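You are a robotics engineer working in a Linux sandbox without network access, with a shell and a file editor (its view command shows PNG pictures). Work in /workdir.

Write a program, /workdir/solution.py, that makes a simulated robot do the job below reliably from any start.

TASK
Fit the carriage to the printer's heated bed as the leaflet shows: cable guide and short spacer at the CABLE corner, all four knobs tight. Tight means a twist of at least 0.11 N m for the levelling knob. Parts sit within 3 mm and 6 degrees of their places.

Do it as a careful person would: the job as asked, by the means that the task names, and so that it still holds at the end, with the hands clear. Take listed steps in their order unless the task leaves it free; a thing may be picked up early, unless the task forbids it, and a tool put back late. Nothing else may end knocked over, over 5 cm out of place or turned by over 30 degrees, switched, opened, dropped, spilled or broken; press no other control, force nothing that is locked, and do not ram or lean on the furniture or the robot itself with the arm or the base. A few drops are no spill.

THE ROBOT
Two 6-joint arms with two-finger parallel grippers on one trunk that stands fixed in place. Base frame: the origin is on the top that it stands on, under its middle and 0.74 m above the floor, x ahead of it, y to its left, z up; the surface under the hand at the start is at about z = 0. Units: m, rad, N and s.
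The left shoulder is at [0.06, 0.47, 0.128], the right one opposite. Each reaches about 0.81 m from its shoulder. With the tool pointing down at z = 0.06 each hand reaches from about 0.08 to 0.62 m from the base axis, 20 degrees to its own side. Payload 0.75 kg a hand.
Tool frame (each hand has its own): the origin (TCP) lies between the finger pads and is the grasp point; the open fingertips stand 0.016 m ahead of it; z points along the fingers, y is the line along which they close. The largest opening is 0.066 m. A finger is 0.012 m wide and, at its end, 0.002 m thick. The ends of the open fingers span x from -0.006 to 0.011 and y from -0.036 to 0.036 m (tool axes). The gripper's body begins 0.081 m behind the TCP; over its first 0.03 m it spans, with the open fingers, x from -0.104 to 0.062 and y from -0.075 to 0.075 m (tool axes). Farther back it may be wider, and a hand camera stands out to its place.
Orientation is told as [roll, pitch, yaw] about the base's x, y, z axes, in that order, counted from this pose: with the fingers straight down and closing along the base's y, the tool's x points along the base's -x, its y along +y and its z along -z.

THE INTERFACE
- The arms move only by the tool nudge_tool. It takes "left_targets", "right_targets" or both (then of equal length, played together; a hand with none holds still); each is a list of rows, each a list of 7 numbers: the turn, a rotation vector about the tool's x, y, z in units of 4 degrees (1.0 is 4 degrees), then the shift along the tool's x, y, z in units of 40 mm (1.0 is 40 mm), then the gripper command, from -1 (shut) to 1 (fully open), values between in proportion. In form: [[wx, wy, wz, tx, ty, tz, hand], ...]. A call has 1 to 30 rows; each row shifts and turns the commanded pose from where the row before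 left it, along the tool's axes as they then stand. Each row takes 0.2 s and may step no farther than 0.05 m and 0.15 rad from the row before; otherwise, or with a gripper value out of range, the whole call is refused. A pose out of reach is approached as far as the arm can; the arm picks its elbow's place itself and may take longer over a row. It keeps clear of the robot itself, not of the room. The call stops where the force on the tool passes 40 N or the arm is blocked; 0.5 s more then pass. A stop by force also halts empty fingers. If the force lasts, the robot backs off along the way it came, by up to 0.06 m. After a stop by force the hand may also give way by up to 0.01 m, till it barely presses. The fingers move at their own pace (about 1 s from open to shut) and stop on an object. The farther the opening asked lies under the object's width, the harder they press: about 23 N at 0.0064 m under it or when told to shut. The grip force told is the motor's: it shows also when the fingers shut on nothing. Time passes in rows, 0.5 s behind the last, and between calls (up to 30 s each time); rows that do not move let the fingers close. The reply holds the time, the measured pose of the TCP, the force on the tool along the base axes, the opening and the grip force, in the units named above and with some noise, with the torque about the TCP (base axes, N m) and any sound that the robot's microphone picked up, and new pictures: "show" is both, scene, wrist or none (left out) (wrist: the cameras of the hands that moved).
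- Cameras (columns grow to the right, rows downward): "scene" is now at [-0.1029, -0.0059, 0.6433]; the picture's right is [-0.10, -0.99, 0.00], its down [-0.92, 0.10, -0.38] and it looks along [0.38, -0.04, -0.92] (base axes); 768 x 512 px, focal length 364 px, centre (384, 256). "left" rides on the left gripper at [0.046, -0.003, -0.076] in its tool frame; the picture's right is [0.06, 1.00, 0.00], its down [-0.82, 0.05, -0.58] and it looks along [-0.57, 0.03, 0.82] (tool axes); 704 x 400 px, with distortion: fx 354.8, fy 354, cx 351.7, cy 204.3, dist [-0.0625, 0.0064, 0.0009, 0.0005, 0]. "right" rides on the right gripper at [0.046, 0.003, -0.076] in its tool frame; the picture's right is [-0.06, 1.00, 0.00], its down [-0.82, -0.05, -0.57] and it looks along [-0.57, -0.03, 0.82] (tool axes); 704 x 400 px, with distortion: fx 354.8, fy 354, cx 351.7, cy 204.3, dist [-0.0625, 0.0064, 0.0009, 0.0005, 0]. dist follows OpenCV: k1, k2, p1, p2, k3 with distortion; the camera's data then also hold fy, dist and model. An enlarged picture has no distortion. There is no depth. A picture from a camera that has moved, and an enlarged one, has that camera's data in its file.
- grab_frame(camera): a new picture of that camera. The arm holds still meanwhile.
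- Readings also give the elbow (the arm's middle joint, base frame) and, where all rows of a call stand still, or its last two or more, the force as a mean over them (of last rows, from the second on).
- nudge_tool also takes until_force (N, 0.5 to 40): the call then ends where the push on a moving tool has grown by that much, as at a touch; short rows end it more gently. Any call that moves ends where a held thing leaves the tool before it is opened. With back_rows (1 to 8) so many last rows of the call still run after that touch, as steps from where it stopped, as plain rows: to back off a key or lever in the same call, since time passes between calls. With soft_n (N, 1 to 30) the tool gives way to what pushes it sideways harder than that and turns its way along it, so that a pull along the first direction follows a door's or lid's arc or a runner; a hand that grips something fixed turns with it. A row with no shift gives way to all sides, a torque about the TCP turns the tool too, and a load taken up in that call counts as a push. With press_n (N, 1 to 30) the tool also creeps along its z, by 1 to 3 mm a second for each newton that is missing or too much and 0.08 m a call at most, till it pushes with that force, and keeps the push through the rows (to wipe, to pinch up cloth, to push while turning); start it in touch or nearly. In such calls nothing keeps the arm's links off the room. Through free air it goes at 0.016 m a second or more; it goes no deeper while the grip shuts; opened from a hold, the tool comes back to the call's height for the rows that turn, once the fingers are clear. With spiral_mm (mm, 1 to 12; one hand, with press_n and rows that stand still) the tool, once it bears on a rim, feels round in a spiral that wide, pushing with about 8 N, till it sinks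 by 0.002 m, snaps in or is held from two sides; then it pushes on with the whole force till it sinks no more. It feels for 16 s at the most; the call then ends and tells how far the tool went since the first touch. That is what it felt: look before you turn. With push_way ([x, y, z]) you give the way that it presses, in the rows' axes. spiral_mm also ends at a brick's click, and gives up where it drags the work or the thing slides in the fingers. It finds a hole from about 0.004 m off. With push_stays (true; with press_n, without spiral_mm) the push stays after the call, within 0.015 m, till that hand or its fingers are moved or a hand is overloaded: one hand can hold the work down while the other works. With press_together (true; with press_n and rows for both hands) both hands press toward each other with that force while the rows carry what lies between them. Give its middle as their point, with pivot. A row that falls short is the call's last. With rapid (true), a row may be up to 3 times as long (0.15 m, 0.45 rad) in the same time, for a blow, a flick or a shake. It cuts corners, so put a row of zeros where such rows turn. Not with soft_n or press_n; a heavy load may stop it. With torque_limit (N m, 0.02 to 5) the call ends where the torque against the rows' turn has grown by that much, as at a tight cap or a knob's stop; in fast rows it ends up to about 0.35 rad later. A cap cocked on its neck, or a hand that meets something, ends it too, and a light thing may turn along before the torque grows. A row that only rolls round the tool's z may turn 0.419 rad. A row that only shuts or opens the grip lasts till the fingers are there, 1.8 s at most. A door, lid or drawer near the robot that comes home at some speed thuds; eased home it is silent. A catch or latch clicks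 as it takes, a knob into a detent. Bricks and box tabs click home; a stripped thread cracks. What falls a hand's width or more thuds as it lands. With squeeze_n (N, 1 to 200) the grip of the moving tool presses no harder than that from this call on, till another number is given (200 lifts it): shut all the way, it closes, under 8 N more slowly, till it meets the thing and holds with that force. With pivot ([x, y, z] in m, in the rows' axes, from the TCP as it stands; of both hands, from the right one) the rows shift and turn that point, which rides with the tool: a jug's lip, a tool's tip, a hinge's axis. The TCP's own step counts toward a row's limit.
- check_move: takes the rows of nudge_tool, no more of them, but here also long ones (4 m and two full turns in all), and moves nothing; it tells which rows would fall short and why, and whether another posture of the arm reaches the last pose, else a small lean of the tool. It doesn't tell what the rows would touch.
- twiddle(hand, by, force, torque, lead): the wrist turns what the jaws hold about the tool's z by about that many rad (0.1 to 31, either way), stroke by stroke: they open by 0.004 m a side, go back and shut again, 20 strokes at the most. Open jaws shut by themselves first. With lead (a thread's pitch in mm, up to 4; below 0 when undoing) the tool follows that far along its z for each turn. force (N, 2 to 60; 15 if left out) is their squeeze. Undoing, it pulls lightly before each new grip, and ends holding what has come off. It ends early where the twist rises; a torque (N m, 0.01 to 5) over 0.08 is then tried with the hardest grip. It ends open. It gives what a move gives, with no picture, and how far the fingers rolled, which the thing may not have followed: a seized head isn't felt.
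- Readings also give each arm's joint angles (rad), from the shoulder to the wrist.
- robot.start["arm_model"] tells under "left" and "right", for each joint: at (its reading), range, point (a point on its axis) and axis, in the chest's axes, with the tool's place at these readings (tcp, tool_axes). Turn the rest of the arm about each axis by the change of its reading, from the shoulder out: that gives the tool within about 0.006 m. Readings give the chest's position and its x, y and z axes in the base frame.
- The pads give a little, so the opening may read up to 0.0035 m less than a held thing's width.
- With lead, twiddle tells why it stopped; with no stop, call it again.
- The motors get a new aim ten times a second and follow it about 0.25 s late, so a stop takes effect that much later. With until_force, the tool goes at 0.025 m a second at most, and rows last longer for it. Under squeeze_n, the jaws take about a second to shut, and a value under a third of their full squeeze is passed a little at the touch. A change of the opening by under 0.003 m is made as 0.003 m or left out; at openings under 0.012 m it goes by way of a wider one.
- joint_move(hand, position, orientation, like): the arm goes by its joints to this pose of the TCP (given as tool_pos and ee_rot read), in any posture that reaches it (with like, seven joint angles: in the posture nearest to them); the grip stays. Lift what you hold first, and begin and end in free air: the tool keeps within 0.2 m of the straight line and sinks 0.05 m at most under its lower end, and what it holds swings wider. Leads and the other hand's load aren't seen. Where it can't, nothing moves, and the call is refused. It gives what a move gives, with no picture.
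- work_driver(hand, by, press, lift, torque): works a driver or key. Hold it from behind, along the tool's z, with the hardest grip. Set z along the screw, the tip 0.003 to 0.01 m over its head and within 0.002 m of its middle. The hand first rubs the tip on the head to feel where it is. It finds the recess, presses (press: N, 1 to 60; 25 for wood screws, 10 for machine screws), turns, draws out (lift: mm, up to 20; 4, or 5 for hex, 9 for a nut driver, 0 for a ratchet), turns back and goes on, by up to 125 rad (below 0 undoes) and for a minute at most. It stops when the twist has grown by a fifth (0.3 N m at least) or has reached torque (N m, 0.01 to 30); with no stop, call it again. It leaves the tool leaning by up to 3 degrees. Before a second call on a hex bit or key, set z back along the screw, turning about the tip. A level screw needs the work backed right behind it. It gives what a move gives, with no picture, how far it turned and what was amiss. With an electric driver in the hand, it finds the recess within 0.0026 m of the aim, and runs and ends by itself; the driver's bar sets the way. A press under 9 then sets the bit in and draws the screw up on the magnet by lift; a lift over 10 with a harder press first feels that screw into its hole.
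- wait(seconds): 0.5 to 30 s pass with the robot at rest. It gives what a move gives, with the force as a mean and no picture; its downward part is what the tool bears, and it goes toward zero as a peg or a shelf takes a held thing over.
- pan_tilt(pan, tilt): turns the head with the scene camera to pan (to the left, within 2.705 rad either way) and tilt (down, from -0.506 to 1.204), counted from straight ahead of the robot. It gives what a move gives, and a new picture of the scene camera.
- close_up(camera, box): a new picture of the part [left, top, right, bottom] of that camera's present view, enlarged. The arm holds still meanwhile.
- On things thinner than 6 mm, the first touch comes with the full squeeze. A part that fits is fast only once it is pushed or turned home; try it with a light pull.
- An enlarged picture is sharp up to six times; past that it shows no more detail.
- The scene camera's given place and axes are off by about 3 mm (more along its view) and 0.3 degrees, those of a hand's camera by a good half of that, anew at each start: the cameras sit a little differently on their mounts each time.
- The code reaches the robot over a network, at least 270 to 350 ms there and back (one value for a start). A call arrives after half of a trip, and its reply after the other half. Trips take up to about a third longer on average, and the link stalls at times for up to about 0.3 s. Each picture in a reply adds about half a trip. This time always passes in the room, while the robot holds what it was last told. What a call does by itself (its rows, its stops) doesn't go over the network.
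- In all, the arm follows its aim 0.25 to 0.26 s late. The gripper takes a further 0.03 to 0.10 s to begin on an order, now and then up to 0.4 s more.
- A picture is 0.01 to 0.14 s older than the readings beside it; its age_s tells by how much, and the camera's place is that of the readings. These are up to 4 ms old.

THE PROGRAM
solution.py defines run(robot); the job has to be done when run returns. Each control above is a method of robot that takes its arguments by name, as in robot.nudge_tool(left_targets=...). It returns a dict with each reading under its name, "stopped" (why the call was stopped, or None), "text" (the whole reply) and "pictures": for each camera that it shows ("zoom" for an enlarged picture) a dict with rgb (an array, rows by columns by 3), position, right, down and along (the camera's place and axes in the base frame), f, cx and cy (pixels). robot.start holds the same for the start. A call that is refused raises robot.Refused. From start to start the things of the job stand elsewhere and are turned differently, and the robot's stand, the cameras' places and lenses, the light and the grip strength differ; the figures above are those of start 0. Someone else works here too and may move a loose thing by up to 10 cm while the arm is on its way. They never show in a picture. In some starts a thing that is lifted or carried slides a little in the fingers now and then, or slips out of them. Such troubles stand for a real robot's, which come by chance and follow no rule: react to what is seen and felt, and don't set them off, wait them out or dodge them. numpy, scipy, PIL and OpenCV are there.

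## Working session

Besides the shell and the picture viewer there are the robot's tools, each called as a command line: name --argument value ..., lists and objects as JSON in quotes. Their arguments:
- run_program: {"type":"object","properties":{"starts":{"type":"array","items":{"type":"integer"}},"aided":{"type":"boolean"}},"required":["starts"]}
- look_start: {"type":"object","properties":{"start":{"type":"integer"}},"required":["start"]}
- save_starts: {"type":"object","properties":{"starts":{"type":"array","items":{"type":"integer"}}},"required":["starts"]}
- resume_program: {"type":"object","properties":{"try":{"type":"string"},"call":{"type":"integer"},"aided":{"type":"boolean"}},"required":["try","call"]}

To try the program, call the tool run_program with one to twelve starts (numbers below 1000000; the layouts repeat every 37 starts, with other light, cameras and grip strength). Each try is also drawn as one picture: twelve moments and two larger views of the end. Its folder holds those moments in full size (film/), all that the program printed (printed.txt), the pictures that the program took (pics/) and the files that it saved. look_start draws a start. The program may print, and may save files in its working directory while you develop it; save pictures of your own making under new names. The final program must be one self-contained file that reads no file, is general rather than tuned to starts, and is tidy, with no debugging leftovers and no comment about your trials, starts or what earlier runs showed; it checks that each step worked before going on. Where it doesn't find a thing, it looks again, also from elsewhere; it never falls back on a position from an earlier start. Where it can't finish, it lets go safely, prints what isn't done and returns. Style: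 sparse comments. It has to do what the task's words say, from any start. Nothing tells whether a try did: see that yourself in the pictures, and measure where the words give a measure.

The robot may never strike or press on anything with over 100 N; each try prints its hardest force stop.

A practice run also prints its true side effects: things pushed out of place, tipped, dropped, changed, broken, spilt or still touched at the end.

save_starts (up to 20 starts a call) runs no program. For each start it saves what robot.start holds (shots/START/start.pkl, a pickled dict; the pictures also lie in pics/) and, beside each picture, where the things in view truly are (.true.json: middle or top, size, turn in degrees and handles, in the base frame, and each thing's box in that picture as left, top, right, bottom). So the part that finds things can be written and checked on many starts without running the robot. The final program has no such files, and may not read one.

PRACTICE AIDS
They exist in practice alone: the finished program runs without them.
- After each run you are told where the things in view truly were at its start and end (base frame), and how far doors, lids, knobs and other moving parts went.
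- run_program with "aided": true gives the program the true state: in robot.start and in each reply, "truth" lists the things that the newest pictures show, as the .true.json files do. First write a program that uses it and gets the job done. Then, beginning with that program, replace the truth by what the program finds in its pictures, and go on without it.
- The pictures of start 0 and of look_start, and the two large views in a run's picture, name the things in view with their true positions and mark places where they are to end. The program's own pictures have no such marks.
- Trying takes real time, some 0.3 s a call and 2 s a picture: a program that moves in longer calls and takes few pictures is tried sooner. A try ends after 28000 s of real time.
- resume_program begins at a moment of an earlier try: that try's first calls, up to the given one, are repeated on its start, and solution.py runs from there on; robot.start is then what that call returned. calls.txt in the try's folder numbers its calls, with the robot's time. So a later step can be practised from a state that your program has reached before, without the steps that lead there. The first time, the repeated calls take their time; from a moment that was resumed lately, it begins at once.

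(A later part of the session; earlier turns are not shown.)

```bash
cd /workdir && cat src/g_job.py
```

```text
# ---------------------------------------------------------------- the job

STEPS = ([(GUIDE, SCREWS[0] + EZ * BED_TOP), (SHORT, SCREWS[0] + EZ * 0.008)]
         + [(LONG, screw + EZ * BED_TOP) for screw in SCREWS[1:]] + [(CARRIAGE, EZ * 0.022)]
         + [(KNOB, SCREWS[k] + EZ * 0.031) for k in (0, 2, 3, 1)])
LEEWAY = {GUIDE: 0.0035, SHORT: 0.012, LONG: 0.012, CARRIAGE: 0.0035, KNOB: 0.0025}  # how far above its place a part may be let go
SHAKES = 0.01, 0.015, 0.015
KNOB_SEAT = 0.026
RUN_DOWN = 38  # rad from the tip of a screw to the seat
TIGHT = 0.21  # N m as read; the wrist's own friction takes up to 0.06 of it
TILES = [(0.22, 0.28), (0.04, 0.27), (0.25, 0.0), (0.25, -0.27), (0.4, 0.35), (0.2, 0.5), (0.03, -0.1)]
LOOKOUTS = [(0.22, 0.25, 0), (0.22, 0.2, 1.6), (0.25, 0.05, 0), (0.3, 0.42, -1.2), (0.2, 0.2, 2.8)]  # x, y and yaw inward
RELAYS = [(0, 0), (0.04, 0), (-0.04, 0), (0, 0.04), (0, -0.04), (0.073, 0), (-0.073, 0), (0.01, 0.078), (0, -0.078)]
TABLE_RELAYS = [np.array([x, y, 0]) for x in (0.15, 0.19, 0.23) for y in (-0.05, 0, 0.05)]
EASY_REACH, FULL_REACH = 0.56, 0.572
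LEANS, STEEPEST = (0, 0.3, -0.3, 0.55, -0.55), 0.62


def grips(kind, leans):
    """Ways to hold a part, as its pose in the tool's axes."""
    tip = np.array([0.003, 0, TIP])
    for yaw in (np.pi / 2, -np.pi / 2) if kind.period else np.arange(18) * np.pi / 9:
        for lean in leans:
            R = turn(EY * lean) @ DOWN @ turn(EZ * yaw)
            yield pose(tip - R @ kind.grip, R)


def side_grips(kind, T):
    """Ways to hold a part that has fallen over; the more the hand leans over one of its ends, the better it can stand it up."""
    level = unit(np.cross(EZ, T[:3, 2]))
    for y in level, -level:
        for lean in STEEPEST * np.array([1, -1, 0.7, -0.7, 0]):
            R = np.c_[np.cross(y, -EZ), y, -EZ] @ turn(EY * lean)
            yield inv(pose(kind.middle(T) - R @ [0.003, 0, TIP - 0.003], R)) @ T


def standoff(kind, held):
    """The shift along the tool's z that brings the fingertips clear of the part."""
    near = at(held, kind.shape.hull)
    return near[abs(near[:, 0]) < 0.023, 2].min() - TIP - 0.006


def lean_of(held):
    return angle(held[:3, 2], -EZ)


def seats(kind, place):
    """The poses in which a part may sit at a place."""
    step = kind.period or np.pi / 12
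    return [pose(place, turn(EZ * yaw)) for yaw in np.arange(0, 2 * np.pi - 0.01, step)]


def clamped(kind, held):
    """The pose that a part takes when the fingers close on it."""
    if kind in SPACERS and held[2, 2] > 0:
        held = held @ pose(2 * kind.shape.middle, turn(EX * np.pi))
    R = held[:3, :3]
    across = R[:, 0] * np.sign(R[1, 0]) if kind.period else unit(EY - R[:, 2] * R[1, 2])
    R = swing(across, EY) @ R
    return pose(at(held, kind.grip) * [1, 0, 1] - R @ kind.grip, R)


def tipped(kind, held, seat):
    """The seat, tipped as far as it takes for the hand not to lean too steeply; let go, the part rights itself."""
    T = seat @ pose(axes=turn(unit(np.cross(held[2, :3], -EZ)) * max(lean_of(held) - STEEPEST, 0)))
    return above(T, kind.bottom(seat) - kind.bottom(T))


def probe(misses):
    """How far off a screw's middle to aim after so many misses."""
    return turn(EZ * 2.4 * misses) @ EX * (0, 0, 1.2, 1.2, 1.2, 1.2, 1.2, 0, 2, 2, 2, 2, 2)[misses % 13] * MM


def count_near(kind, place, things, reach):
    return sum(k is kind and norm((place - k.middle(T))[:2]) < reach for k, T in things)


def cheapest(options):
    return min(options, key=itemgetter(0))


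class Job:
    def __init__(self, robot):
        self.robot, self.room = robot, Room()
        self.arms = [Arm(robot, side, self.room) for side in ("left", "right")]
        self.scene = self.bed = None
        self.fitted = []  # kind and pose in the bed's axes
        self.loose = []  # kind and pose in the base frame
        self.missed = []  # the same for each attempt at taking a part that failed
        self.astray = None  # the seat at which the last part was let go but not seen
        self.misses, self.mishaps, self.chance = 0, 0, np.random.default_rng(0)
        self.slack = False  # whether the last knob is still to be tightened
        self.turned = 0  # and how far it has been turned

    def on_bed(self, bed):
        return [(kind, bed @ T) for kind, T in self.fitted]

    def distance(self, arm, place):
        return arm.distance(self.bed @ pose(place))

    def take_turn(self, arm):
        for other in self.arms:
            if other is not arm:
                other.park()

    # ---- finding things

    def overview(self):
        for arm in self.arms:
            arm.park()
        self.scene = View(self.robot.pan_tilt(pan=0.0, tilt=1.15)["pictures"]["scene"])

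    def zoom(self, place, span):
        point = at(inv(self.scene.pose), [*place[:2], 0])
        return View(close_up(self.robot, "scene", self.scene, point, span)["pictures"]["zoom"])

    def find_bed(self):
        _, rough = seek(table_map(self.scene, cool, BED_TOP), BED.corners, None, np.radians(np.arange(0, 90, 3)), 70)
        view = self.zoom(rough[:3, 3], 230)
        guesses = [rough @ pose(axes=turn(EZ * k * np.pi / 2)) for k in range(4)]
        if self.fitted:
            guesses = [max(guesses, key=lambda T: T[:3, 0] @ self.bed[:3, 0])]
        fits = [fit_bed(view, T, 0.012, (0.006, 0.02), T[:3, 3], self.fitted) for T in inv(view.pose) @ guesses]
        T, agreed = max(fits, key=lambda fit: fit[1].sum())
        note(f"bed {twist_of(view.pose @ T)} {agreed}", 1)  #D
        if agreed[:2].sum() < 0.9 or agreed.sum() < (1.7 if self.fitted else 2.4):
            raise Trouble("the bed is not seen")
        self.bed = pose([*view.ground(view.pixel(at(T, EZ * BED_TOP)), BED_TOP)[:2], 0], turn(EZ * heading(view.pose @ T)))

    def views(self, kind):
        """Ever more pictures of the table, first from the head and then from the hands."""
        self.overview()
        yield self.zoom(seek_carriage(self.scene)[:2, 3], 230) if kind is CARRIAGE else self.zoom(TILES[0], 330)
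        yield self.zoom(self.bed[:2, 3], 230)
        for place in TILES[1:]:
            yield self.zoom(place, 330)
        for arm in self.arms:
            self.take_turn(arm)
            for x, y, yaw in LOOKOUTS:
                with suppress(Trouble):
                    arm.travel(pose((x, y * arm.outward, 0.18), turn(-EZ * yaw * arm.outward) @ DOWN), 0.12)
                    yield arm.look()

    def vacant(self, kind, place):
        """Whether a new part of this kind could lie there."""
        foot = place[None] * [1, 1, 0]
        if self.room.leaflet_gap(foot) < 0 or self.room.post_gap(foot) < 0.02:
            return False
        if abs(place[1]) > 0.6 or min(arm.distance(pose(place)) for arm in self.arms) > 0.66:
            return False
        if kind is SHORT and any(k is CARRIAGE and k.shape.distance(at(inv(levelled(T)), foot + EZ * T[2, 3])) < 0.003
                                 for k, T in self.loose):
            return False
        return not count_near(kind, place, self.loose + self.on_bed(self.bed), 0.02)

    def find_parts(self, view, kind, keen=False):
        """Notes the parts of a kind that the picture surely shows; returns the other finds with their merits."""
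        finds, fitted = [], [(k, at_height(view, k, T, 0.014)) for k, T in self.on_bed(self.bed)]
        for guesses in sightings(view, kind, self.bed if keen else None):
            place = kind.middle(guesses[0])
            if self.vacant(kind, place) and not count_near(kind, place, fitted, 0.02):
                T, merit = identify(view, kind, guesses)
                note(f"{kind.name} at {place} {merit:.2f}", 1)  #D
                if merit > 0.55:
                    finds.append((merit, at_height(view, kind, T, place[2])))
        finds.sort(key=lambda find: -find[0])
        for merit, T in finds[:1 if kind is CARRIAGE else None]:
            if merit > kind.sure and self.vacant(kind, kind.middle(T)):
                self.loose.append((kind, T))
        return finds

    def take_stock(self):
        self.loose, wanted = [], [kind for kind, _ in STEPS[len(self.fitted):]]
        if CARRIAGE in wanted:
            self.find_parts(self.zoom(seek_carriage(self.scene)[:2, 3], 230), CARRIAGE)
        for view in self.zoom(self.bed[:2, 3], 230), self.zoom(TILES[0], 330):
            for kind in GUIDE, SHORT, LONG, KNOB:
                if kind in wanted:
                    self.find_parts(view, kind)

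    def failures(self, kind, T):
        return count_near(kind, kind.middle(T), self.missed, 0.015)

    def find(self, kind):
        """Where a loose part of this kind lies: one left at its screw, a sure one that has not failed twice, or the likeliest."""
        if self.astray is not None and self.failures(kind, self.bed @ self.astray) <= self.mishaps // 3:
            return self.bed @ self.astray
        views = self.views(kind)
        finds = [(1, T) for k, T in self.loose if k is kind]
        while not (sure := [T for k, T in self.loose if k is kind and self.failures(k, T) < 2]):
            view = next(views, None)
            if view is None:
                break
            finds += self.find_parts(view, kind, keen=True)
        if not sure and not finds:
            raise Trouble(f"no {kind.name} is seen")
        found = max([(1, T) for T in sure] or finds, key=lambda find: find[0] - 0.15 * self.failures(kind, find[1]))[1]
        self.loose = [(k, T) for k, T in self.loose if T is not found]
        return found

    # ---- looking closely

    def calibrate(self, arm):
        """Finds where the camera sits on the hand, and the bias of the arm's joints from views of the bed."""
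        for other in self.arms:
            other.park()
        arm.mount, agreed = fit_mount(View(self.robot.grab_frame(camera=arm.side)["pictures"][arm.side]), arm.mount)
        note(f"mount {agreed:.2f} {arm.mount[:3, 3]}", 1)  #D
        outward = unit((self.bed[:3, 3] - arm.shoulder) * [1, 1, 0])
        samples, looks = np.random.default_rng(0).normal(size=(300, 6)) * SLACK, []

        def errors(x):
            bed = nudged(self.bed, [*x[6:8], 0, 0, 0, x[8]])
            misses = [twist_of(inv(bed @ tool) @ arm.chain(q + x[:6])[0]) / np.repeat([0.001, 0.004], 3) for q, tool in looks]
            return np.r_[np.ravel(misses), x[:6] / SLACK, x[6:] / [0.004, 0.004, 0.01]]

        for spin, height in [(0, 0.14), (1.4, 0.11), (-1.4, 0.11), (0.6, 0.16), (-0.6, 0.16), (0, 0.1)]:
            facing = turn(EZ * spin) @ outward
            place = self.bed[:3, 3] - 0.055 * facing + EZ * height
            place -= outward * max(0, arm.distance(pose(place)) - 0.52)
            arm.travel(pose(place, turn(EZ * np.arctan2(facing[1], facing[0])) @ DOWN), 0.11)
            view = arm.look()
            guesses = [inv(arm.tool(arm.q + off * (0.3 if looks else 1)) @ arm.mount) @ self.bed for off in samples]
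            guesses.sort(key=lambda T: -rim_contrast(view, T))
            T, agreed = max((fit_bed(view, T, 0.015, (0.01, 0.06), at(inv(arm.mount), -0.03 * EZ)) for T in guesses[:4]),
                            key=lambda fit: fit[1].sum())
            note_view(view, "cal", bed=T)  #D
            if min(agreed[:3]) > 0.65:
                looks.append((arm.q, inv(arm.mount @ T)))
                found = least_squares(errors, np.r_[arm.bias, 0, 0, 0])
                note(f"cal {arm.side} {np.array(agreed)} bias {np.degrees(found.x[:6])} bed {found.x[6:] * 1e3} cost {found.cost:.1f}", 1)  #D
                if found.cost > 80:
                    break
                arm.bias = found.x[:6]
            if len(looks) == 3:
                arm.calibrated = True
                return
        arm.bias = np.zeros(6)
        raise Trouble(f"the {arm.side} hand does not see the bed where the head saw it")

    def sight_bed(self, arm, afresh=False):
        """Brings the pose of the bed up to date, if the picture bears it out; returns how well it is seen."""
        view = arm.look()
        if arm.kind:
            view.hide(inv(arm.mount) @ arm.held, arm.kind.shape)
        near = at(inv(self.bed), arm.tool()[:3, 3]) * [1, 1, 0]
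        level = levelled(self.bed, near)
        guess = inv(view.pose) @ above(level, -level[2, 3]) if afresh else inv(view.pose) @ self.bed
        height = (0.0002,) * (arm.kind is KNOB and not afresh)  # a knob hides too much to judge the height by
        fits = [fit_bed(view, guess, reach, (reach * 0.7, 0.004 if height else 0.012, *height), at(guess, near), self.fitted)
                for reach in ((0.003, 0.007, 0.014) if afresh else (0.002,))]
        T, agreed = max(fits, key=lambda fit: fit[1] @ [1, 1, 0.5, 0.5, 3])
        seen = agreed[4] > 0.62 or max(agreed[:2]) > 0.6 and (min(agreed[:2]) > 0.48 if afresh else agreed[2] + agreed[4] > 0.55)
        note(f"   sight bed {afresh:d} {seen:d} {agreed} moved {(at(inv(self.bed) @ view.pose @ T, near) - near) * 1e3} {np.degrees(turn_of((inv(self.bed) @ view.pose @ T)[:3, :3]))}", 1)  #D
        note_view(view, "bed", bed=T)  #D
        if seen:
            self.bed = view.pose @ T
        return seen * max(min(agreed[:2]), agreed[4] - 0.3)

    def locate_bed(self, arm, hover):
        """Finds the bed afresh from near a pose of the held part, where the part does not hide what matters."""
        step, best = 0.065 if arm.kind is CARRIAGE else 0.02, 0
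        for ahead, rise in [(step, 0.03), (step, 0.06), (-0.03, 0.04), (-0.09, 0.03), (0.04, 0.04), (0, 0.1)]:
            tool = self.bed @ hover @ inv(arm.held)
            tool = arm.nearest(pose(EZ * rise - tool[:3, 0] * [1, 1, 0] * ahead) @ tool)
            if best < 0.4 and arm.reaches(tool):
                arm.travel(tool)
                arm.settle(tool, EZ * TIP, 0, tries=1)
                self.sight_held(arm)
                best = max(best, self.sight_bed(arm, afresh=True))
        if not best:
            raise Trouble("the bed is not where it was")

    def sight_held(self, arm):
        """Brings the pose of the part in the fingers up to date."""
        arm.check_load()
        kind = arm.kind
        view = arm.look(at(arm.held, kind.face.middle), 140 + 9000 * kind.shape.radius)
        T, agreed = fit_part(view, kind, inv(arm.mount) @ arm.held, 0.0015, (0.002, 0.015), tinted=False)
        if agreed < 0.6:
            others = [fit_part(view, kind, inv(arm.mount) @ pose((x, 0, z)) @ arm.held, 0.004, (0.005, 0.15), tinted)
                      for x in (-0.003, 0.003) for z in (0, 0.004) for tinted in (True, False)]
            T, agreed = max(others + [(T, agreed + 0.1)], key=lambda fit: fit[1])
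        note(f"   sight held {agreed:.2f} moved {(arm.mount @ T - arm.held)[:3, 3] * 1e3} {np.degrees(turn_of((arm.mount @ T @ inv(arm.held))[:3, :3]))} width {arm.width}", 1)  #D
        note_view(view, "held", part=(kind, T))  #D
        if agreed < 0.4:
            raise Trouble(f"the {kind.name} has shifted in the fingers")
        arm.held = arm.mount @ T

    def spot(self, arm, kind, T, doubt):
< truncated lines 292-367 >
... GUIDE:
            patience += min(self.best_seat(taker, kind, held, place)[0] + 6 * lean_of(held) for held in grips(kind, LEANS))
        if cheapest(ways)[0] > patience and kind is not CARRIAGE:
            ways += [(cost + patience, held, arm, False) for cost, held, arm in (self.best_grip(arm, kind, T) for arm in arms)]
        if cheapest(ways)[0] == np.inf:
            raise Trouble(f"the {kind.name} is out of reach")
        return cheapest(ways)

    # ---- moving things

    def inspect(self, arm, kind, T, held, doubt):
        """Takes a first look at a part from the hand that is to hold it."""
        self.take_turn(arm)
        aside = self.chance.uniform(-0.005, 0.005, 3) * min(self.mishaps, 3)
        arm.travel(arm.nearest(T @ inv(held) @ pose(aside + [0.012, 0, standoff(kind, held) - 0.03])))
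        arm.grip(FULL_OPENING)
        return self.spot(arm, kind, T, doubt)

    def embrace(self, arm, kind, T, held):
        """Brings the open fingers round a part; returns its pose."""
        clear = standoff(kind, held)
        arm.travel(arm.nearest(T @ inv(held) @ pose((0, 0, clear - 0.012))), 0.06)
        arm.grip(kind.width + 0.018)
        for _ in range(4):
            arm.settle(T @ inv(held) @ pose((0, 0, clear)), EZ * TIP, 0.0012)
            T, before = self.spot(arm, kind, T, 0.003), T
            if norm(kind.middle(T) - kind.middle(before)) > 0.008 or angle(T[:3, 2], before[:3, 2]) > 0.25:
                raise Trouble(f"the {kind.name} does not keep still")
            miss = at(inv(arm.tool()) @ T, kind.grip) - at(held, kind.grip)
            note(f"   pick miss {miss * 1e3}", 1)  #D
            if abs(miss[0]) < 0.0014 and abs(miss[1]) < 0.0025:
                break
        if norm(miss[:2]) > 0.006 or arm.slide(arm.tool()[:3, 2] * miss[2], 0.004) > 0.0055:
            raise Trouble(f"the fingers don't get round the {kind.name}")
        return T

    def pick(self, arm, kind, T, held):
        T = self.embrace(arm, kind, T, held)
        arm.grip(0)
        arm.kind, arm.held, arm.source = kind, clamped(kind, inv(arm.tool()) @ T), (arm.tool(), kind.bottom(T))
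        note(f"   gripped {arm.width} held {at(arm.held, kind.grip) * 1e3} tilt {np.degrees(tilt(arm.held @ pose(axes=DOWN))):.1f}", 1)  #D
        arm.check_load()
        arm.shift(EZ * 0.03)
        taken = arm.held
        self.sight_held(arm)
        if (arm.held - taken)[2, 3] > 0.005:
            self.put_back(arm)
            raise Trouble(f"the {kind.name} has slid to the fingertips")

    def let_go(self, arm, play):
        arm.grip(arm.kind.width + play)
        arm.kind = arm.held = None
        arm.shift(EZ * (0.074 - arm.tool()[2, 3]), 0.004)
        arm.grip(FULL_OPENING)

    def set_down(self, arm, T):
        """Sets the held part down at T."""
        arm.travel(arm.nearest(above(T, 0.03) @ inv(arm.held)))
        arm.check_load()
        arm.settle(above(T, 0.008) @ inv(arm.held), arm.held[:3, 3], 0.002)
        arm.slide(-EZ * ((arm.tool() @ arm.held)[2, 3] - T[2, 3] + 0.002), 0.002)
        self.let_go(arm, 0.016)

    def put_back(self, arm):
        tool, level = arm.source
        self.set_down(arm, above(tool @ arm.held, max(level - arm.kind.bottom(tool @ arm.held), 0)))

    def rest(self, arm, taker, place):
        """A free spot on or by the bed for the held part, from which the taker can bring it to its place."""
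        kind, options = arm.kind, [(np.inf, None)]
        things = [(FITTINGS, np.eye(4))] + [(k.shape, T) for k, T in self.fitted + [(k, inv(self.bed) @ T) for k, T in self.loose]]
        spots = [np.array([x, y, BED_TOP]) for x, y in RELAYS]
        spots += [spot for spot in at(inv(self.bed), TABLE_RELAYS) if abs(spot).max() > 0.14 and bare(self.scene, at(self.bed, spot))]
        for spot in spots * (kind is not CARRIAGE):
            cost, seat = self.best_seat(arm, kind, arm.held, spot - EZ * kind.shape.hull[:, 2].min())
            if (cost < np.inf and arm.reaches(self.bed @ above(tipped(kind, arm.held, seat), 0.05) @ inv(arm.held))
                    and all(shape.distance(at(inv(T) @ seat, kind.shape.hull)).min() > 0.003 for shape, T in things)):
                options.append((cost + self.best_grip(taker, kind, self.bed @ seat, place)[0], seat))
        note(f"  rest {cheapest(options)[0]:.2f} of {len(spots)} {None if cheapest(options)[1] is None else cheapest(options)[1][:3, 3]}", 1)  #D
        return cheapest(options)[1]

    def relay(self, arm, taker, place):
        """Sets the held part down where the taker can get it; returns its pose."""
        seat = self.rest(arm, taker, place)
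        if seat is None:
            self.put_back(arm)
            raise Trouble("there is no room to hand a part over")
        if abs(seat[:2, 3]).max() < 0.1:
            self.locate_bed(arm, above(tipped(arm.kind, arm.held, seat), 0.04))
        self.set_down(arm, self.bed @ tipped(arm.kind, arm.held, seat))
        return self.bed @ seat

    def line_up(self, arm, hover, tolerance):
        """Brings the held part to a pose in the bed's axes; returns what is left of the way."""
        twist = 0.02 / (1 + 30 * arm.kind.shape.radius) if arm.kind.period else 0.1
        self.locate_bed(arm, hover)
        arm.travel(above(self.bed @ hover, 0.006) @ inv(arm.held), 0)
        for _ in range(4):
            arm.settle(self.bed @ hover @ inv(arm.held), arm.held[:3, 3], tolerance, twist)
            self.sight_held(arm)
            self.sight_bed(arm)
            miss = twist_of(inv(hover) @ inv(self.bed) @ arm.tool() @ arm.held)
            note(f"   line up {_} miss {miss[:3] * 1e3} {np.degrees(miss[3:])}", 1)  #D
            if norm(miss[:2]) < tolerance * 1.3 and abs(miss[5]) < twist * 1.3:
                break
        return miss

    def insert(self, arm, place):
        """Lowers the held part onto its screw, or the carriage onto all four, and lets go of it."""
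        kind, drop, upright = arm.kind, SCREW_TIP + 0.005 - place[2], arm.held[:3, 2]
        for _ in range(7):
            cost, seat = self.best_seat(arm, kind, arm.held, place)
            if cost == np.inf:
                raise Trouble(f"the {kind.name} can't be fitted as it is held")
            miss = self.line_up(arm, pose(EZ * drop + probe(self.misses)) @ seat, 0.0007)
            top = arm.tool()[2, 3]
            short = arm.slide(-self.bed[:3, 2] * (drop + miss[2]), 0.0025, SHAKES)
            note(f"  entry {kind.name} short {short * 1e3:.1f} at {twist_of(inv(seat) @ inv(self.bed) @ arm.tool() @ arm.held) * 1e3}", 1)  #D
            if short < LEEWAY[kind]:
                break
            self.misses += 1
            arm.shift(EZ * (top - arm.tool()[2, 3] + 0.008))
            self.sight_held(arm)
            if angle(arm.held[:3, 2], upright) > 0.2:
                raise Trouble(f"the {kind.name} has tipped in the fingers")
        else:
            raise Trouble(f"the {kind.name} does not go on")
        self.let_go(arm, 0.008)
        self.fitted.append((kind, seat))
        self.slack, self.turned, self.misses, self.astray = kind is KNOB, 0, 0, None
        if not self.sits(arm):
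            self.fitted.pop()
            self.slack, self.astray = False, seat
            raise Trouble(f"the {kind.name} does not sit in its place")

    def fit(self, taker, kind, place):
        T, doubt = self.find(kind), 0.02
        for patience in 3 / (1 + self.failures(kind, T)), 6, 50:
            self.missed.append((kind, T))
            _, held, arm, _ = self.plan(self.arms, taker, kind, T, place, patience)
            T = self.inspect(arm, kind, T, held, doubt)
            if count_near(kind, kind.middle(T), self.on_bed(self.bed), 0.02):
                raise Trouble(f"that {kind.name} is already fitted")
            _, held, arm, direct = self.plan([arm], taker, kind, T, place, patience)
            note(f" {kind.name} by {arm.side} cost {_:.2f} lean {lean_of(held):.2f} direct {direct}", 1)  #D
            self.pick(arm, kind, T, held)
            self.missed.pop()
            if direct and lean_of(arm.held) < STEEPEST + 0.1:
                return self.insert(arm, place)
            T, doubt = self.relay(arm, taker, place), 0.01
        raise Trouble(f"the {kind.name} can't be brought to its place")

    def draw_near(self, taker, place):
        """Slides the bed by its carriage until a place on it is in easy reach of the taker."""
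        inward = (taker.shoulder - at(self.bed, place)) * [1, 1, 0]
        way = unit(unit(inward) - EX) * min(norm(inward) - EASY_REACH + 0.006, 0.035)
        T = dict(self.on_bed(self.bed))[CARRIAGE]
        _, held, arm = cheapest(self.best_grip(arm, CARRIAGE, T) for arm in self.arms)
        self.embrace(arm, CARRIAGE, self.inspect(arm, CARRIAGE, T, held, 0.01), held)
        arm.grip(0)
        arm.shift(way, 0.002)
        arm.grip(CARRIAGE.width + 0.016)
        arm.shift(EZ * 0.045, 0.004)
        arm.grip(FULL_OPENING)
        self.survey()
        if self.distance(taker, place) > FULL_REACH:
            raise Trouble("the bed is still too far away")

    # ---- tightening

    def snug(self, arm, last):
        """Turns the gripped knob on in small steps; True once it keeps taking the full twist."""
        twists = [0, 0]
        while (last - arm.aim[5]) * arm.clockwise > 0.05 and (len(twists) < 5 or max(twists[-2:]) > 0.08):
            arm.roll(arm.aim[5] + 0.05 * arm.clockwise, rests=3)
            twists.append(arm.twist())
            note(f"    snug q6 {arm.q[5] * arm.clockwise:.3f} lead {(arm.aim - arm.q)[5] * arm.clockwise * 1e3:.0f} twist {twists[-1]:.3f} idle 0 F {arm.force}", 1)  #D
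            if np.mean(twists[-3:]) > TIGHT or len(twists) > 13 and np.mean(twists[-6:]) > TIGHT - 0.03:
                return True
        return False

    def turn_knob(self, arm, T, held, first, last):
        """Turns the knob between the open fingers stroke by stroke; False if it strays from them before it is tight."""
        for _ in range(int(1.4 * RUN_DOWN / abs(last - first)) + 1):
            arm.roll(first, rests=3)
            T = self.spot(arm, KNOB, T, 0.003)
            miss = at(inv(arm.tool()) @ T, KNOB.grip) - at(held, KNOB.grip)
            note(f"    stroke miss {miss * 1e3} turned {self.turned:.1f}", 1)  #D
            if not -0.002 < miss[0] < 0.004 or abs(miss[1]) > 0.004:
                return False
            if not -0.0025 < miss[2] < 0.003:
                arm.slide(arm.tool()[:3, 2] * miss[2], 0.002)
            arm.grip(0)
            if arm.width < KNOB.width - 0.005:
                raise Trouble("the knob is not in the fingers")
            arm.play([arm.aim] * 3)
            tight = not arm.roll(last, 0.2, torque_limit=0.09) and self.snug(arm, last)
            self.turned += abs(arm.q[5] - first)
            note(f"    rolled to {arm.q[5] * arm.clockwise:.2f} turned {self.turned:.1f} twist {arm.twist():.3f} w {arm.width} F {arm.force}", 1)  #D
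            arm.grip(KNOB.width + 0.012)
            if tight:
                return True
        return False

    def tighten(self, arm):
        seat = self.fitted[-1][1]
        held, T = pose(EZ * TIP - DOWN @ KNOB.grip, DOWN), levelled(self.bed @ seat)
        postures = (arm.solve(T @ yaw @ inv(held)) for yaw in seats(KNOB, (0, 0, 0)))
        q = next((q for q in postures if q is not None), None)
        first, last = (0, 0) if q is None else arm.stroke(q)
        if abs(last - first) < 0.7:
            raise Trouble("there is no room to turn the knob")
        T = T @ pose(axes=turn(EZ * (heading(arm.tool(np.r_[q[:5], first]) @ held) - heading(T))))
        note(f"tighten {arm.side} stroke {first:.1f} {last:.1f}", 1)  #D
        tight = False
        for _ in range(5):
            T = self.embrace(arm, KNOB, self.inspect(arm, KNOB, T, held, 0.008), held)
            tight, before = self.turn_knob(arm, T, held, first, last), tight
            arm.shift(EZ * 0.04, 0.004)
            arm.sync()
            if tight and (before or self.turned > 0.87 * RUN_DOWN):
                arm.grip(FULL_OPENING)
                self.fitted[-1], self.slack = (KNOB, above(seat, KNOB_SEAT - seat[2, 3])), False
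                return
        raise Trouble("the knob does not get tight")

    # ---- the whole

    def survey(self):
        """Empties the hands and looks afresh at where things are."""
        for arm in self.arms:
            if not arm.kind and not arm.opening:
                arm.grip(min(arm.width + 0.012, FULL_OPENING))
            arm.sync()
        self.overview()
        self.room.leaflet = seek_leaflet(self.scene)
        self.find_bed()
        self.take_stock()
        for arm in self.arms:
            if arm.kind:
                kind, seat = arm.kind, self.rest(arm, arm, None)
                if seat is None:
                    self.put_back(arm)
                else:
                    self.set_down(arm, self.bed @ tipped(kind, arm.held, seat))
                    self.loose.insert(0, (kind, self.bed @ seat))

    def advance(self):
        """Takes the next step."""
        for arm in self.arms[::-1]:
            if not arm.calibrated:
                return self.calibrate(arm)
        kind, place = STEPS[len(self.fitted) - self.slack]
        taker = min(self.arms, key=lambda arm: self.distance(arm, place))
        if kind is KNOB and self.distance(taker, place) > FULL_REACH:
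            self.draw_near(taker, place)
        elif self.slack:
            self.tighten(taker)
        else:
            self.fit(taker, kind, place)

    def work(self):
        unsure = self.bed is None
        while self.mishaps < 12 and self.undone():
            try:
                if unsure:
                    self.survey()
                self.advance()
                self.mishaps, unsure = 0, False
                save_state(self, f"{len(self.fitted)} {self.slack}")  #D
            except (Trouble, ValueError, cv2.error, self.robot.Refused) as trouble:
                note(f"TROUBLE {trouble}" + ("" if isinstance(trouble, Trouble) else traceback.format_exc()[-600:]), 1)  #D
                print(f"[{DEV['t']:.0f}]", end=" ")  #D
                print(f"Looking again: {trouble}.")
                self.mishaps, unsure = self.mishaps + 1, True

    def undone(self):
        return ["tighten the last knob fitted"] * self.slack + [f"fit a {kind.name}" for kind, _ in STEPS[len(self.fitted):]]

    def withdraw(self):
        for arm in self.arms:
            try:
                if arm.kind:
                    self.put_back(arm)
                arm.grip(max(arm.opening, min(arm.width + 0.012, FULL_OPENING)))
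                arm.park()
            except (Trouble, self.robot.Refused) as trouble:
                print(f"The {arm.side} hand is not parked: {trouble}.")


def run(robot):
    job = Job(robot)
    job.work()
    job.withdraw()
    print("Not done: " + ", ".join(job.undone()) + "." if job.undone() else "The carriage is fitted and all four knobs are tight.")
```

```bash
cd /workdir && ls runs/028_start31/pics | head -12 && python3 dev/mont.py /tmp/m1.png 2 0.9 runs/028_start31/pics/000_scene.png runs/028_start31/pics/000_left.png runs/028_start31/pics/000_right.png runs/028_start31/ov/0021_cal.jpg runs/028_start31/ov/0023_cal.jpg runs/028_start31/ov/0028_spot.jpg; sed -n 288,370p src/g_job.py; sed -n 120,200p src/d_models.py
```

```text
000_left.json
000_left.png
000_right.json
000_right.png
000_scene.json
000_scene.png
006_scene.json
006_scene.png
007_zoom.json
007_zoom.png
008_zoom.json
008_zoom.png
            raise Trouble(f"the {kind.name} has shifted in the fingers")
        arm.held = arm.mount @ T

    def spot(self, arm, kind, T, doubt):
        """The pose of a part that lies within doubt of T, as the hand sees it."""
        middle = kind.middle(T)
        view = arm.look(at(inv(arm.tool()), middle), 200 + 6000 * (kind.shape.radius + doubt))
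        found, merit = fit_part(view, kind, inv(view.pose) @ T, 0.003, (0.004, 0.1), tinted=False)
        found = view.pose @ found
        if doubt > 0.005 or merit < 0.6:
            found, merit = recognise(view, kind, T)
            if merit < 0.62:
                note_view(view, f"lost{merit:.2f}")  #D
                raise Trouble(f"the {kind.name} is not where it was seen")
        if not kind.period:
            found = pose(found[:3, 3], swing(T[:3, 2], found[:3, 2]) @ T[:3, :3])
        note(f"   spot {kind.name} {merit:.2f} {found[:3, 3] * 1e3} tilt {np.degrees(tilt(found)):.1f} moved {(kind.middle(found) - middle) * 1e3}", 1)  #D
        if tilt(found) < (0.2 if kind in SPACERS else 0.05) and kind is not GUIDE:
            level = inv(view.pose) @ levelled(found, kind.face.middle)
            found = view.pose @ fit_part(view, kind, level, 0.001, (0.004, 0.3 if kind.period else 0.003), tinted=False)[0]
            found = levelled(found, kind.face.middle)
        note_view(view, "spot", part=(kind, inv(view.pose) @ found))  #D
        return found

    def sits(self, arm):
        """Whether the last part is seen on its seat, from where the hand is or from farther off."""
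        kind, seat = self.fitted[-1]
        for way in (0, 0, 0), (0.01, 0, -0.025), (-0.035, 0, 0):
            if any(way):
                arm.travel(arm.nearest(arm.tool() @ pose(way)))
            self.sight_bed(arm, afresh=True)
            view = arm.look(kind.middle(inv(arm.tool()) @ self.bed @ seat), 200 + 6000 * kind.shape.radius)
            T, agreed = fit_part(view, kind, inv(view.pose) @ self.bed @ seat, 0.003, (0.004, 0.03), tinted=False)
            off = twist_of(inv(self.bed @ seat) @ view.pose @ T)
            note(f"placed {kind.name} {agreed:.2f} off {off[:3] * 1e3} {np.degrees(off[3:])}", 1)  #D
            note_view(view, "placed", part=(kind, T))  #D
            if agreed > 0.52 and norm(off[:2]) < 0.004 and -0.005 < off[2] < 0.007 and (not kind.period or abs(off[5]) < 0.09):
                return True
        return False

    # ---- choosing how to hold things

    def strain(self, arm, tool, opening, others):
        """What speaks against a pose of the hand; infinite where it won't do. After mishaps, chance varies the choice."""
        q = arm.solve(tool)
        gap = -1 if q is None else min(arm.gap(q), at(tool, HAND)[:, 2].min() - 0.015)
        if gap < 0.006:
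            return np.inf
        points = at(tool, fingers(opening))
        things = [(kind.shape, T) for kind, T in others + self.on_bed(self.bed)] + [(FITTINGS, self.bed)]
        room = min(shape.distance(at(inv(T), points)).min() for shape, T in things)
        low = points[:, 2].min()
        return (max(0, 0.03 - gap) * 100 + max(0, 0.008 - room) * 300 + max(0, 0.011 - low) * 100 + max(0, -low) * 1000
                + max(0, abs(q[5]) - 2.5) * 3 + abs(q[5]) * 0.05 + max(0, 0.85 - q[2]) ** 2 * 55 + max(0, 0.5 - q[4]) * 15
                + 0.4 * (self.mishaps + min(self.misses, 6) / 2) * self.chance.random())

    def best_seat(self, arm, kind, held, place):
        def cost(seat):
            diagonal = abs(unit(place * [1, 1, 0]) @ (seat @ inv(held))[:3, 0])
            return self.strain(arm, self.bed @ tipped(kind, held, seat) @ inv(held), kind.width + 0.008, []) + 1 - diagonal

        return cheapest((cost(seat), seat) for seat in seats(kind, place))

    def best_grip(self, arm, kind, T, place=None):
        """The best way to take a part, if place is given one in which it can also be fitted there."""
        def cost(held):
            strain = self.strain(arm, T @ inv(held), kind.width + 0.018, self.loose) + 6 * lean_of(held)
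            return strain + self.best_seat(arm, kind, held, place)[0] if kind.period and place is not None else strain

        if tilt(T) > 1:
            return cheapest((self.strain(arm, T @ inv(held), kind.width + 0.018, self.loose) + 6 - 10 * abs(held[2, 2]), held, arm)
                            for held in side_grips(kind, T))
        leans = (0,) if kind is KNOB and place is not None else LEANS
        return cheapest((cost(held), held, arm) for held in grips(kind, leans))

    def plan(self, arms, taker, kind, T, place, patience):
        """The best way to take a part: its cost, the hold, the arm and whether it then goes straight to its place."""
        near = [arm for arm in arms if kind.period or arm is taker or self.distance(arm, place) < EASY_REACH]
        ways = [(np.inf, None, None, False)] + [(*self.best_grip(arm, kind, T, place), True) for arm in near]
        if kind is GUIDE:
            patience += min(self.best_seat(taker, kind, held, place)[0] + 6 * lean_of(held) for held in grips(kind, LEANS))
        if cheapest(ways)[0] > patience and kind is not CARRIAGE:
            ways += [(cost + patience, held, arm, False) for cost, held, arm in (self.best_grip(arm, kind, T) for arm in arms)]
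        sets = rims + [stripes, ring, carriage]
        rows = np.vstack([rows * ([1] * 7 + [trust]) for rows, trust in zip(sets, (1, 1, 0.5, 1, 0.5))])
        rows[:, 7] /= 0.4 + (norm(at(T, rows[:, :3]) - pivot) / 0.115) ** 2
        T, view.free = adjust(view, T, rows, span / (2.5 if coarse else 4), guess, doubt, pivot, len(carriage)), free
    return T, np.array([agreement(view, T, part, finest * 0.5) for part in np.split(rows, np.cumsum([len(s) for s in sets[:-1]]))])


# ---------------------------------------------------------------- the fingers in a hand's camera

TIP = 0.016  # how far the fingertips stand ahead of the TCP


def finger_outline():
    corners = np.array([[12.7, 46.3, -9.3], [8, 33.6, 16], [8, 33, 16], [-1.8, 33, 16], [-8.4, 33, -20.3]]) * MM
    runs = [(np.linspace(a, b, 12)[1:-1], unit(b - a), out)
            for a, b, out in zip(corners[[0, 2, 3]], corners[[1, 3, 4]], [EX, EZ, -EX])]
    half = [np.vstack([np.broadcast_to(run[k], (10, 3)) for run in runs]) for k in range(3)]
    return [np.vstack([e, e * [1, -1, 1]]) for e in half]


def dark(r, g, b):
    return -np.sqrt(r + g + b) / 10


def fit_mount(view, mount):
    """Where the camera sits on the open hand, from the outline of the fingertips."""
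    T = guess = inv(mount)
    for span in (18, 12, 7, 4, 3, 3):
        rows = find_edges(view, T, finger_outline(), dark, span, 3, 0.1)
        T = adjust(view, T, rows, span / 3, guess, (0.003, 0.002), np.zeros(3))
    return inv(T), agreement(view, T, rows, 1)


def hide_fingers(view, mount, width):
    outline = np.array([[10, -0.5, 17.5], [-4, -0.5, 17.5], [-20, -0.5, -55], [-20, 90, -55], [23, 90, -40],
                        [21.5, 24, -40], [10, 2, 17.5]]) * MM + EY * width / 2
    for side in (1, -1):
        dense = np.vstack([np.linspace(a, b, 8) for a, b in zip(outline, np.roll(outline, -1, 0))]) * [1, side, 1]
        cv2.fillPoly(view.free, [np.round(view.pixel(at(inv(mount), dense))).astype(np.int32)], 0)
```

View /tmp/m1.png

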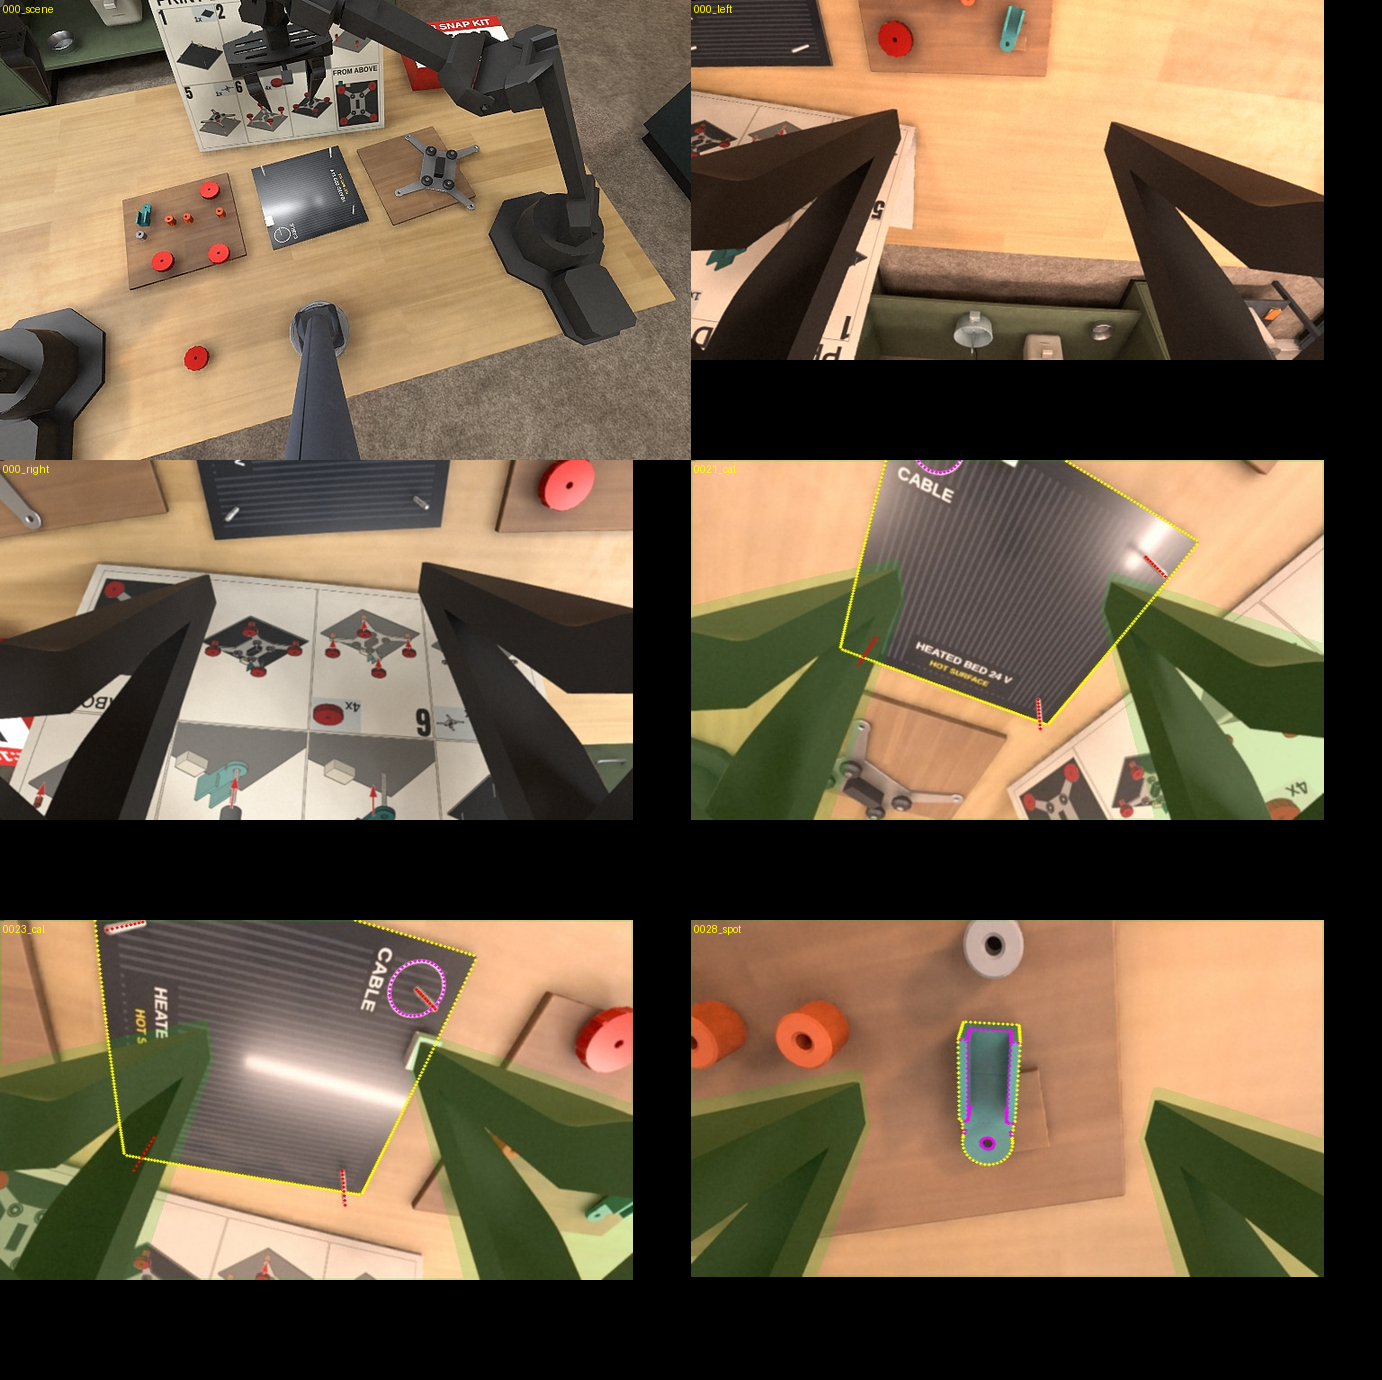

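```bash
cd /workdir && cat src/z_dev.py | sed -n 1,200p | grep -n "def note_view" -A28; grep -n "def look" -A22 src/e_arm.py; grep -n "def close_up" -A14 src/*.py; grep -n "View(" src/[a-y]*.py
```

```text
25:def note_view(view, tag, bed=None, part=None):
26-    im = (255 * (view.rgb / 255) ** .75).astype(np.uint8)
27-    im[view.free == 0] = im[view.free == 0] * 0.85 + np.array([0, 30, 0])
28-
29-    def dots(P, T, c):
30-        X = at(T, P)
31-        for u in view.pixel(X[(X[:, 2] > 0.02) & (norm(X[:, :2]) < 1.45 * X[:, 2])]):
32-            cv2.circle(im, tuple(np.round(np.clip(u, -1e4, 1e4) * 8).astype(int)), 9, c, -1, cv2.LINE_AA, 3)
33-    if bed is not None:
34-        dots(RIM[0], bed, (255, 255, 0)); dots(RING[0], bed, (255, 0, 255))
35-        dots(np.array([s + EZ * z for s in SCREWS for z in np.arange(4, 39, 4.25) * MM]), bed, (255, 0, 0))
36-    if part is not None:
37-        p, t, o, ol = part[0].face.seen_from(inv(part[1])[:3, 3])
38-        dots(p[ol], part[1], (255, 255, 0)); dots(p[~ol], part[1], (255, 0, 255))
39-    os.makedirs("ov", exist_ok=True)
40-    cv2.imwrite(f"ov/{DEV['calls']:04d}_{tag}.jpg", im[..., ::-1], [cv2.IMWRITE_JPEG_QUALITY, 88])
41-    with open("fits.pkl", "ab") as f:
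42-        pickle.dump((DEV['calls'], tag, view.pose, np.packbits(view.free), bed, part and (part[0].name, part[1])), f)
43-
44-
45-class Spy:
46-    def __init__(self, robot):
47-        self.real, self.start, self.Refused = robot, robot.start, robot.Refused
48-
49-    def __getattr__(self, name):
50-        def call(**kw):
51-            r = getattr(self.real, name)(**kw)
52-            DEV['calls'] += 1
53-            if 'time_s' in r:
295:    def look(self, point=None, span=400):
296-        """A picture from the hand: whole, or so many pixels wide about a point in the tool's axes."""
297-        if point is None:
298-            reply = self.robot.grab_frame(camera=self.side)
299-        else:
300-            reply = close_up(self.robot, self.side, self.lens, at(inv(self.mount), point), span)
301-        view = View(next(iter(reply["pictures"].values())))
302-        view.pose = self.tool() @ self.mount
303-        hide_fingers(view, self.mount, self.width)
304-        return view
305-
306-
307-def close_up(robot, camera, whole, point, span):
308-    size = np.minimum(whole.size * span / whole.size[0], whole.size)
309-    corner = np.clip(whole.pixel(point) - size / 2, 0, whole.size - size)
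310-    return robot.close_up(camera=camera, box=[int(v) for v in (*corner, *(corner + size))])
src/e_arm.py:307:def close_up(robot, camera, whole, point, span):
src/e_arm.py-308-    size = np.minimum(whole.size * span / whole.size[0], whole.size)
src/e_arm.py-309-    corner = np.clip(whole.pixel(point) - size / 2, 0, whole.size - size)
src/e_arm.py-310-    return robot.close_up(camera=camera, box=[int(v) for v in (*corner, *(corner + size))])
src/e_arm.py:61:        self.lens = View(robot.start["pictures"][side])
src/e_arm.py:301:        view = View(next(iter(reply["pictures"].values())))
src/g_job.py:112:        self.scene = View(self.robot.pan_tilt(pan=0.0, tilt=1.15)["pictures"]["scene"])
src/g_job.py:116:        return View(close_up(self.robot, "scene", self.scene, point, span)["pictures"]["zoom"])
src/g_job.py:208:        arm.mount, agreed = fit_mount(View(self.robot.grab_frame(camera=arm.side)["pictures"][arm.side]), arm.mount)
```

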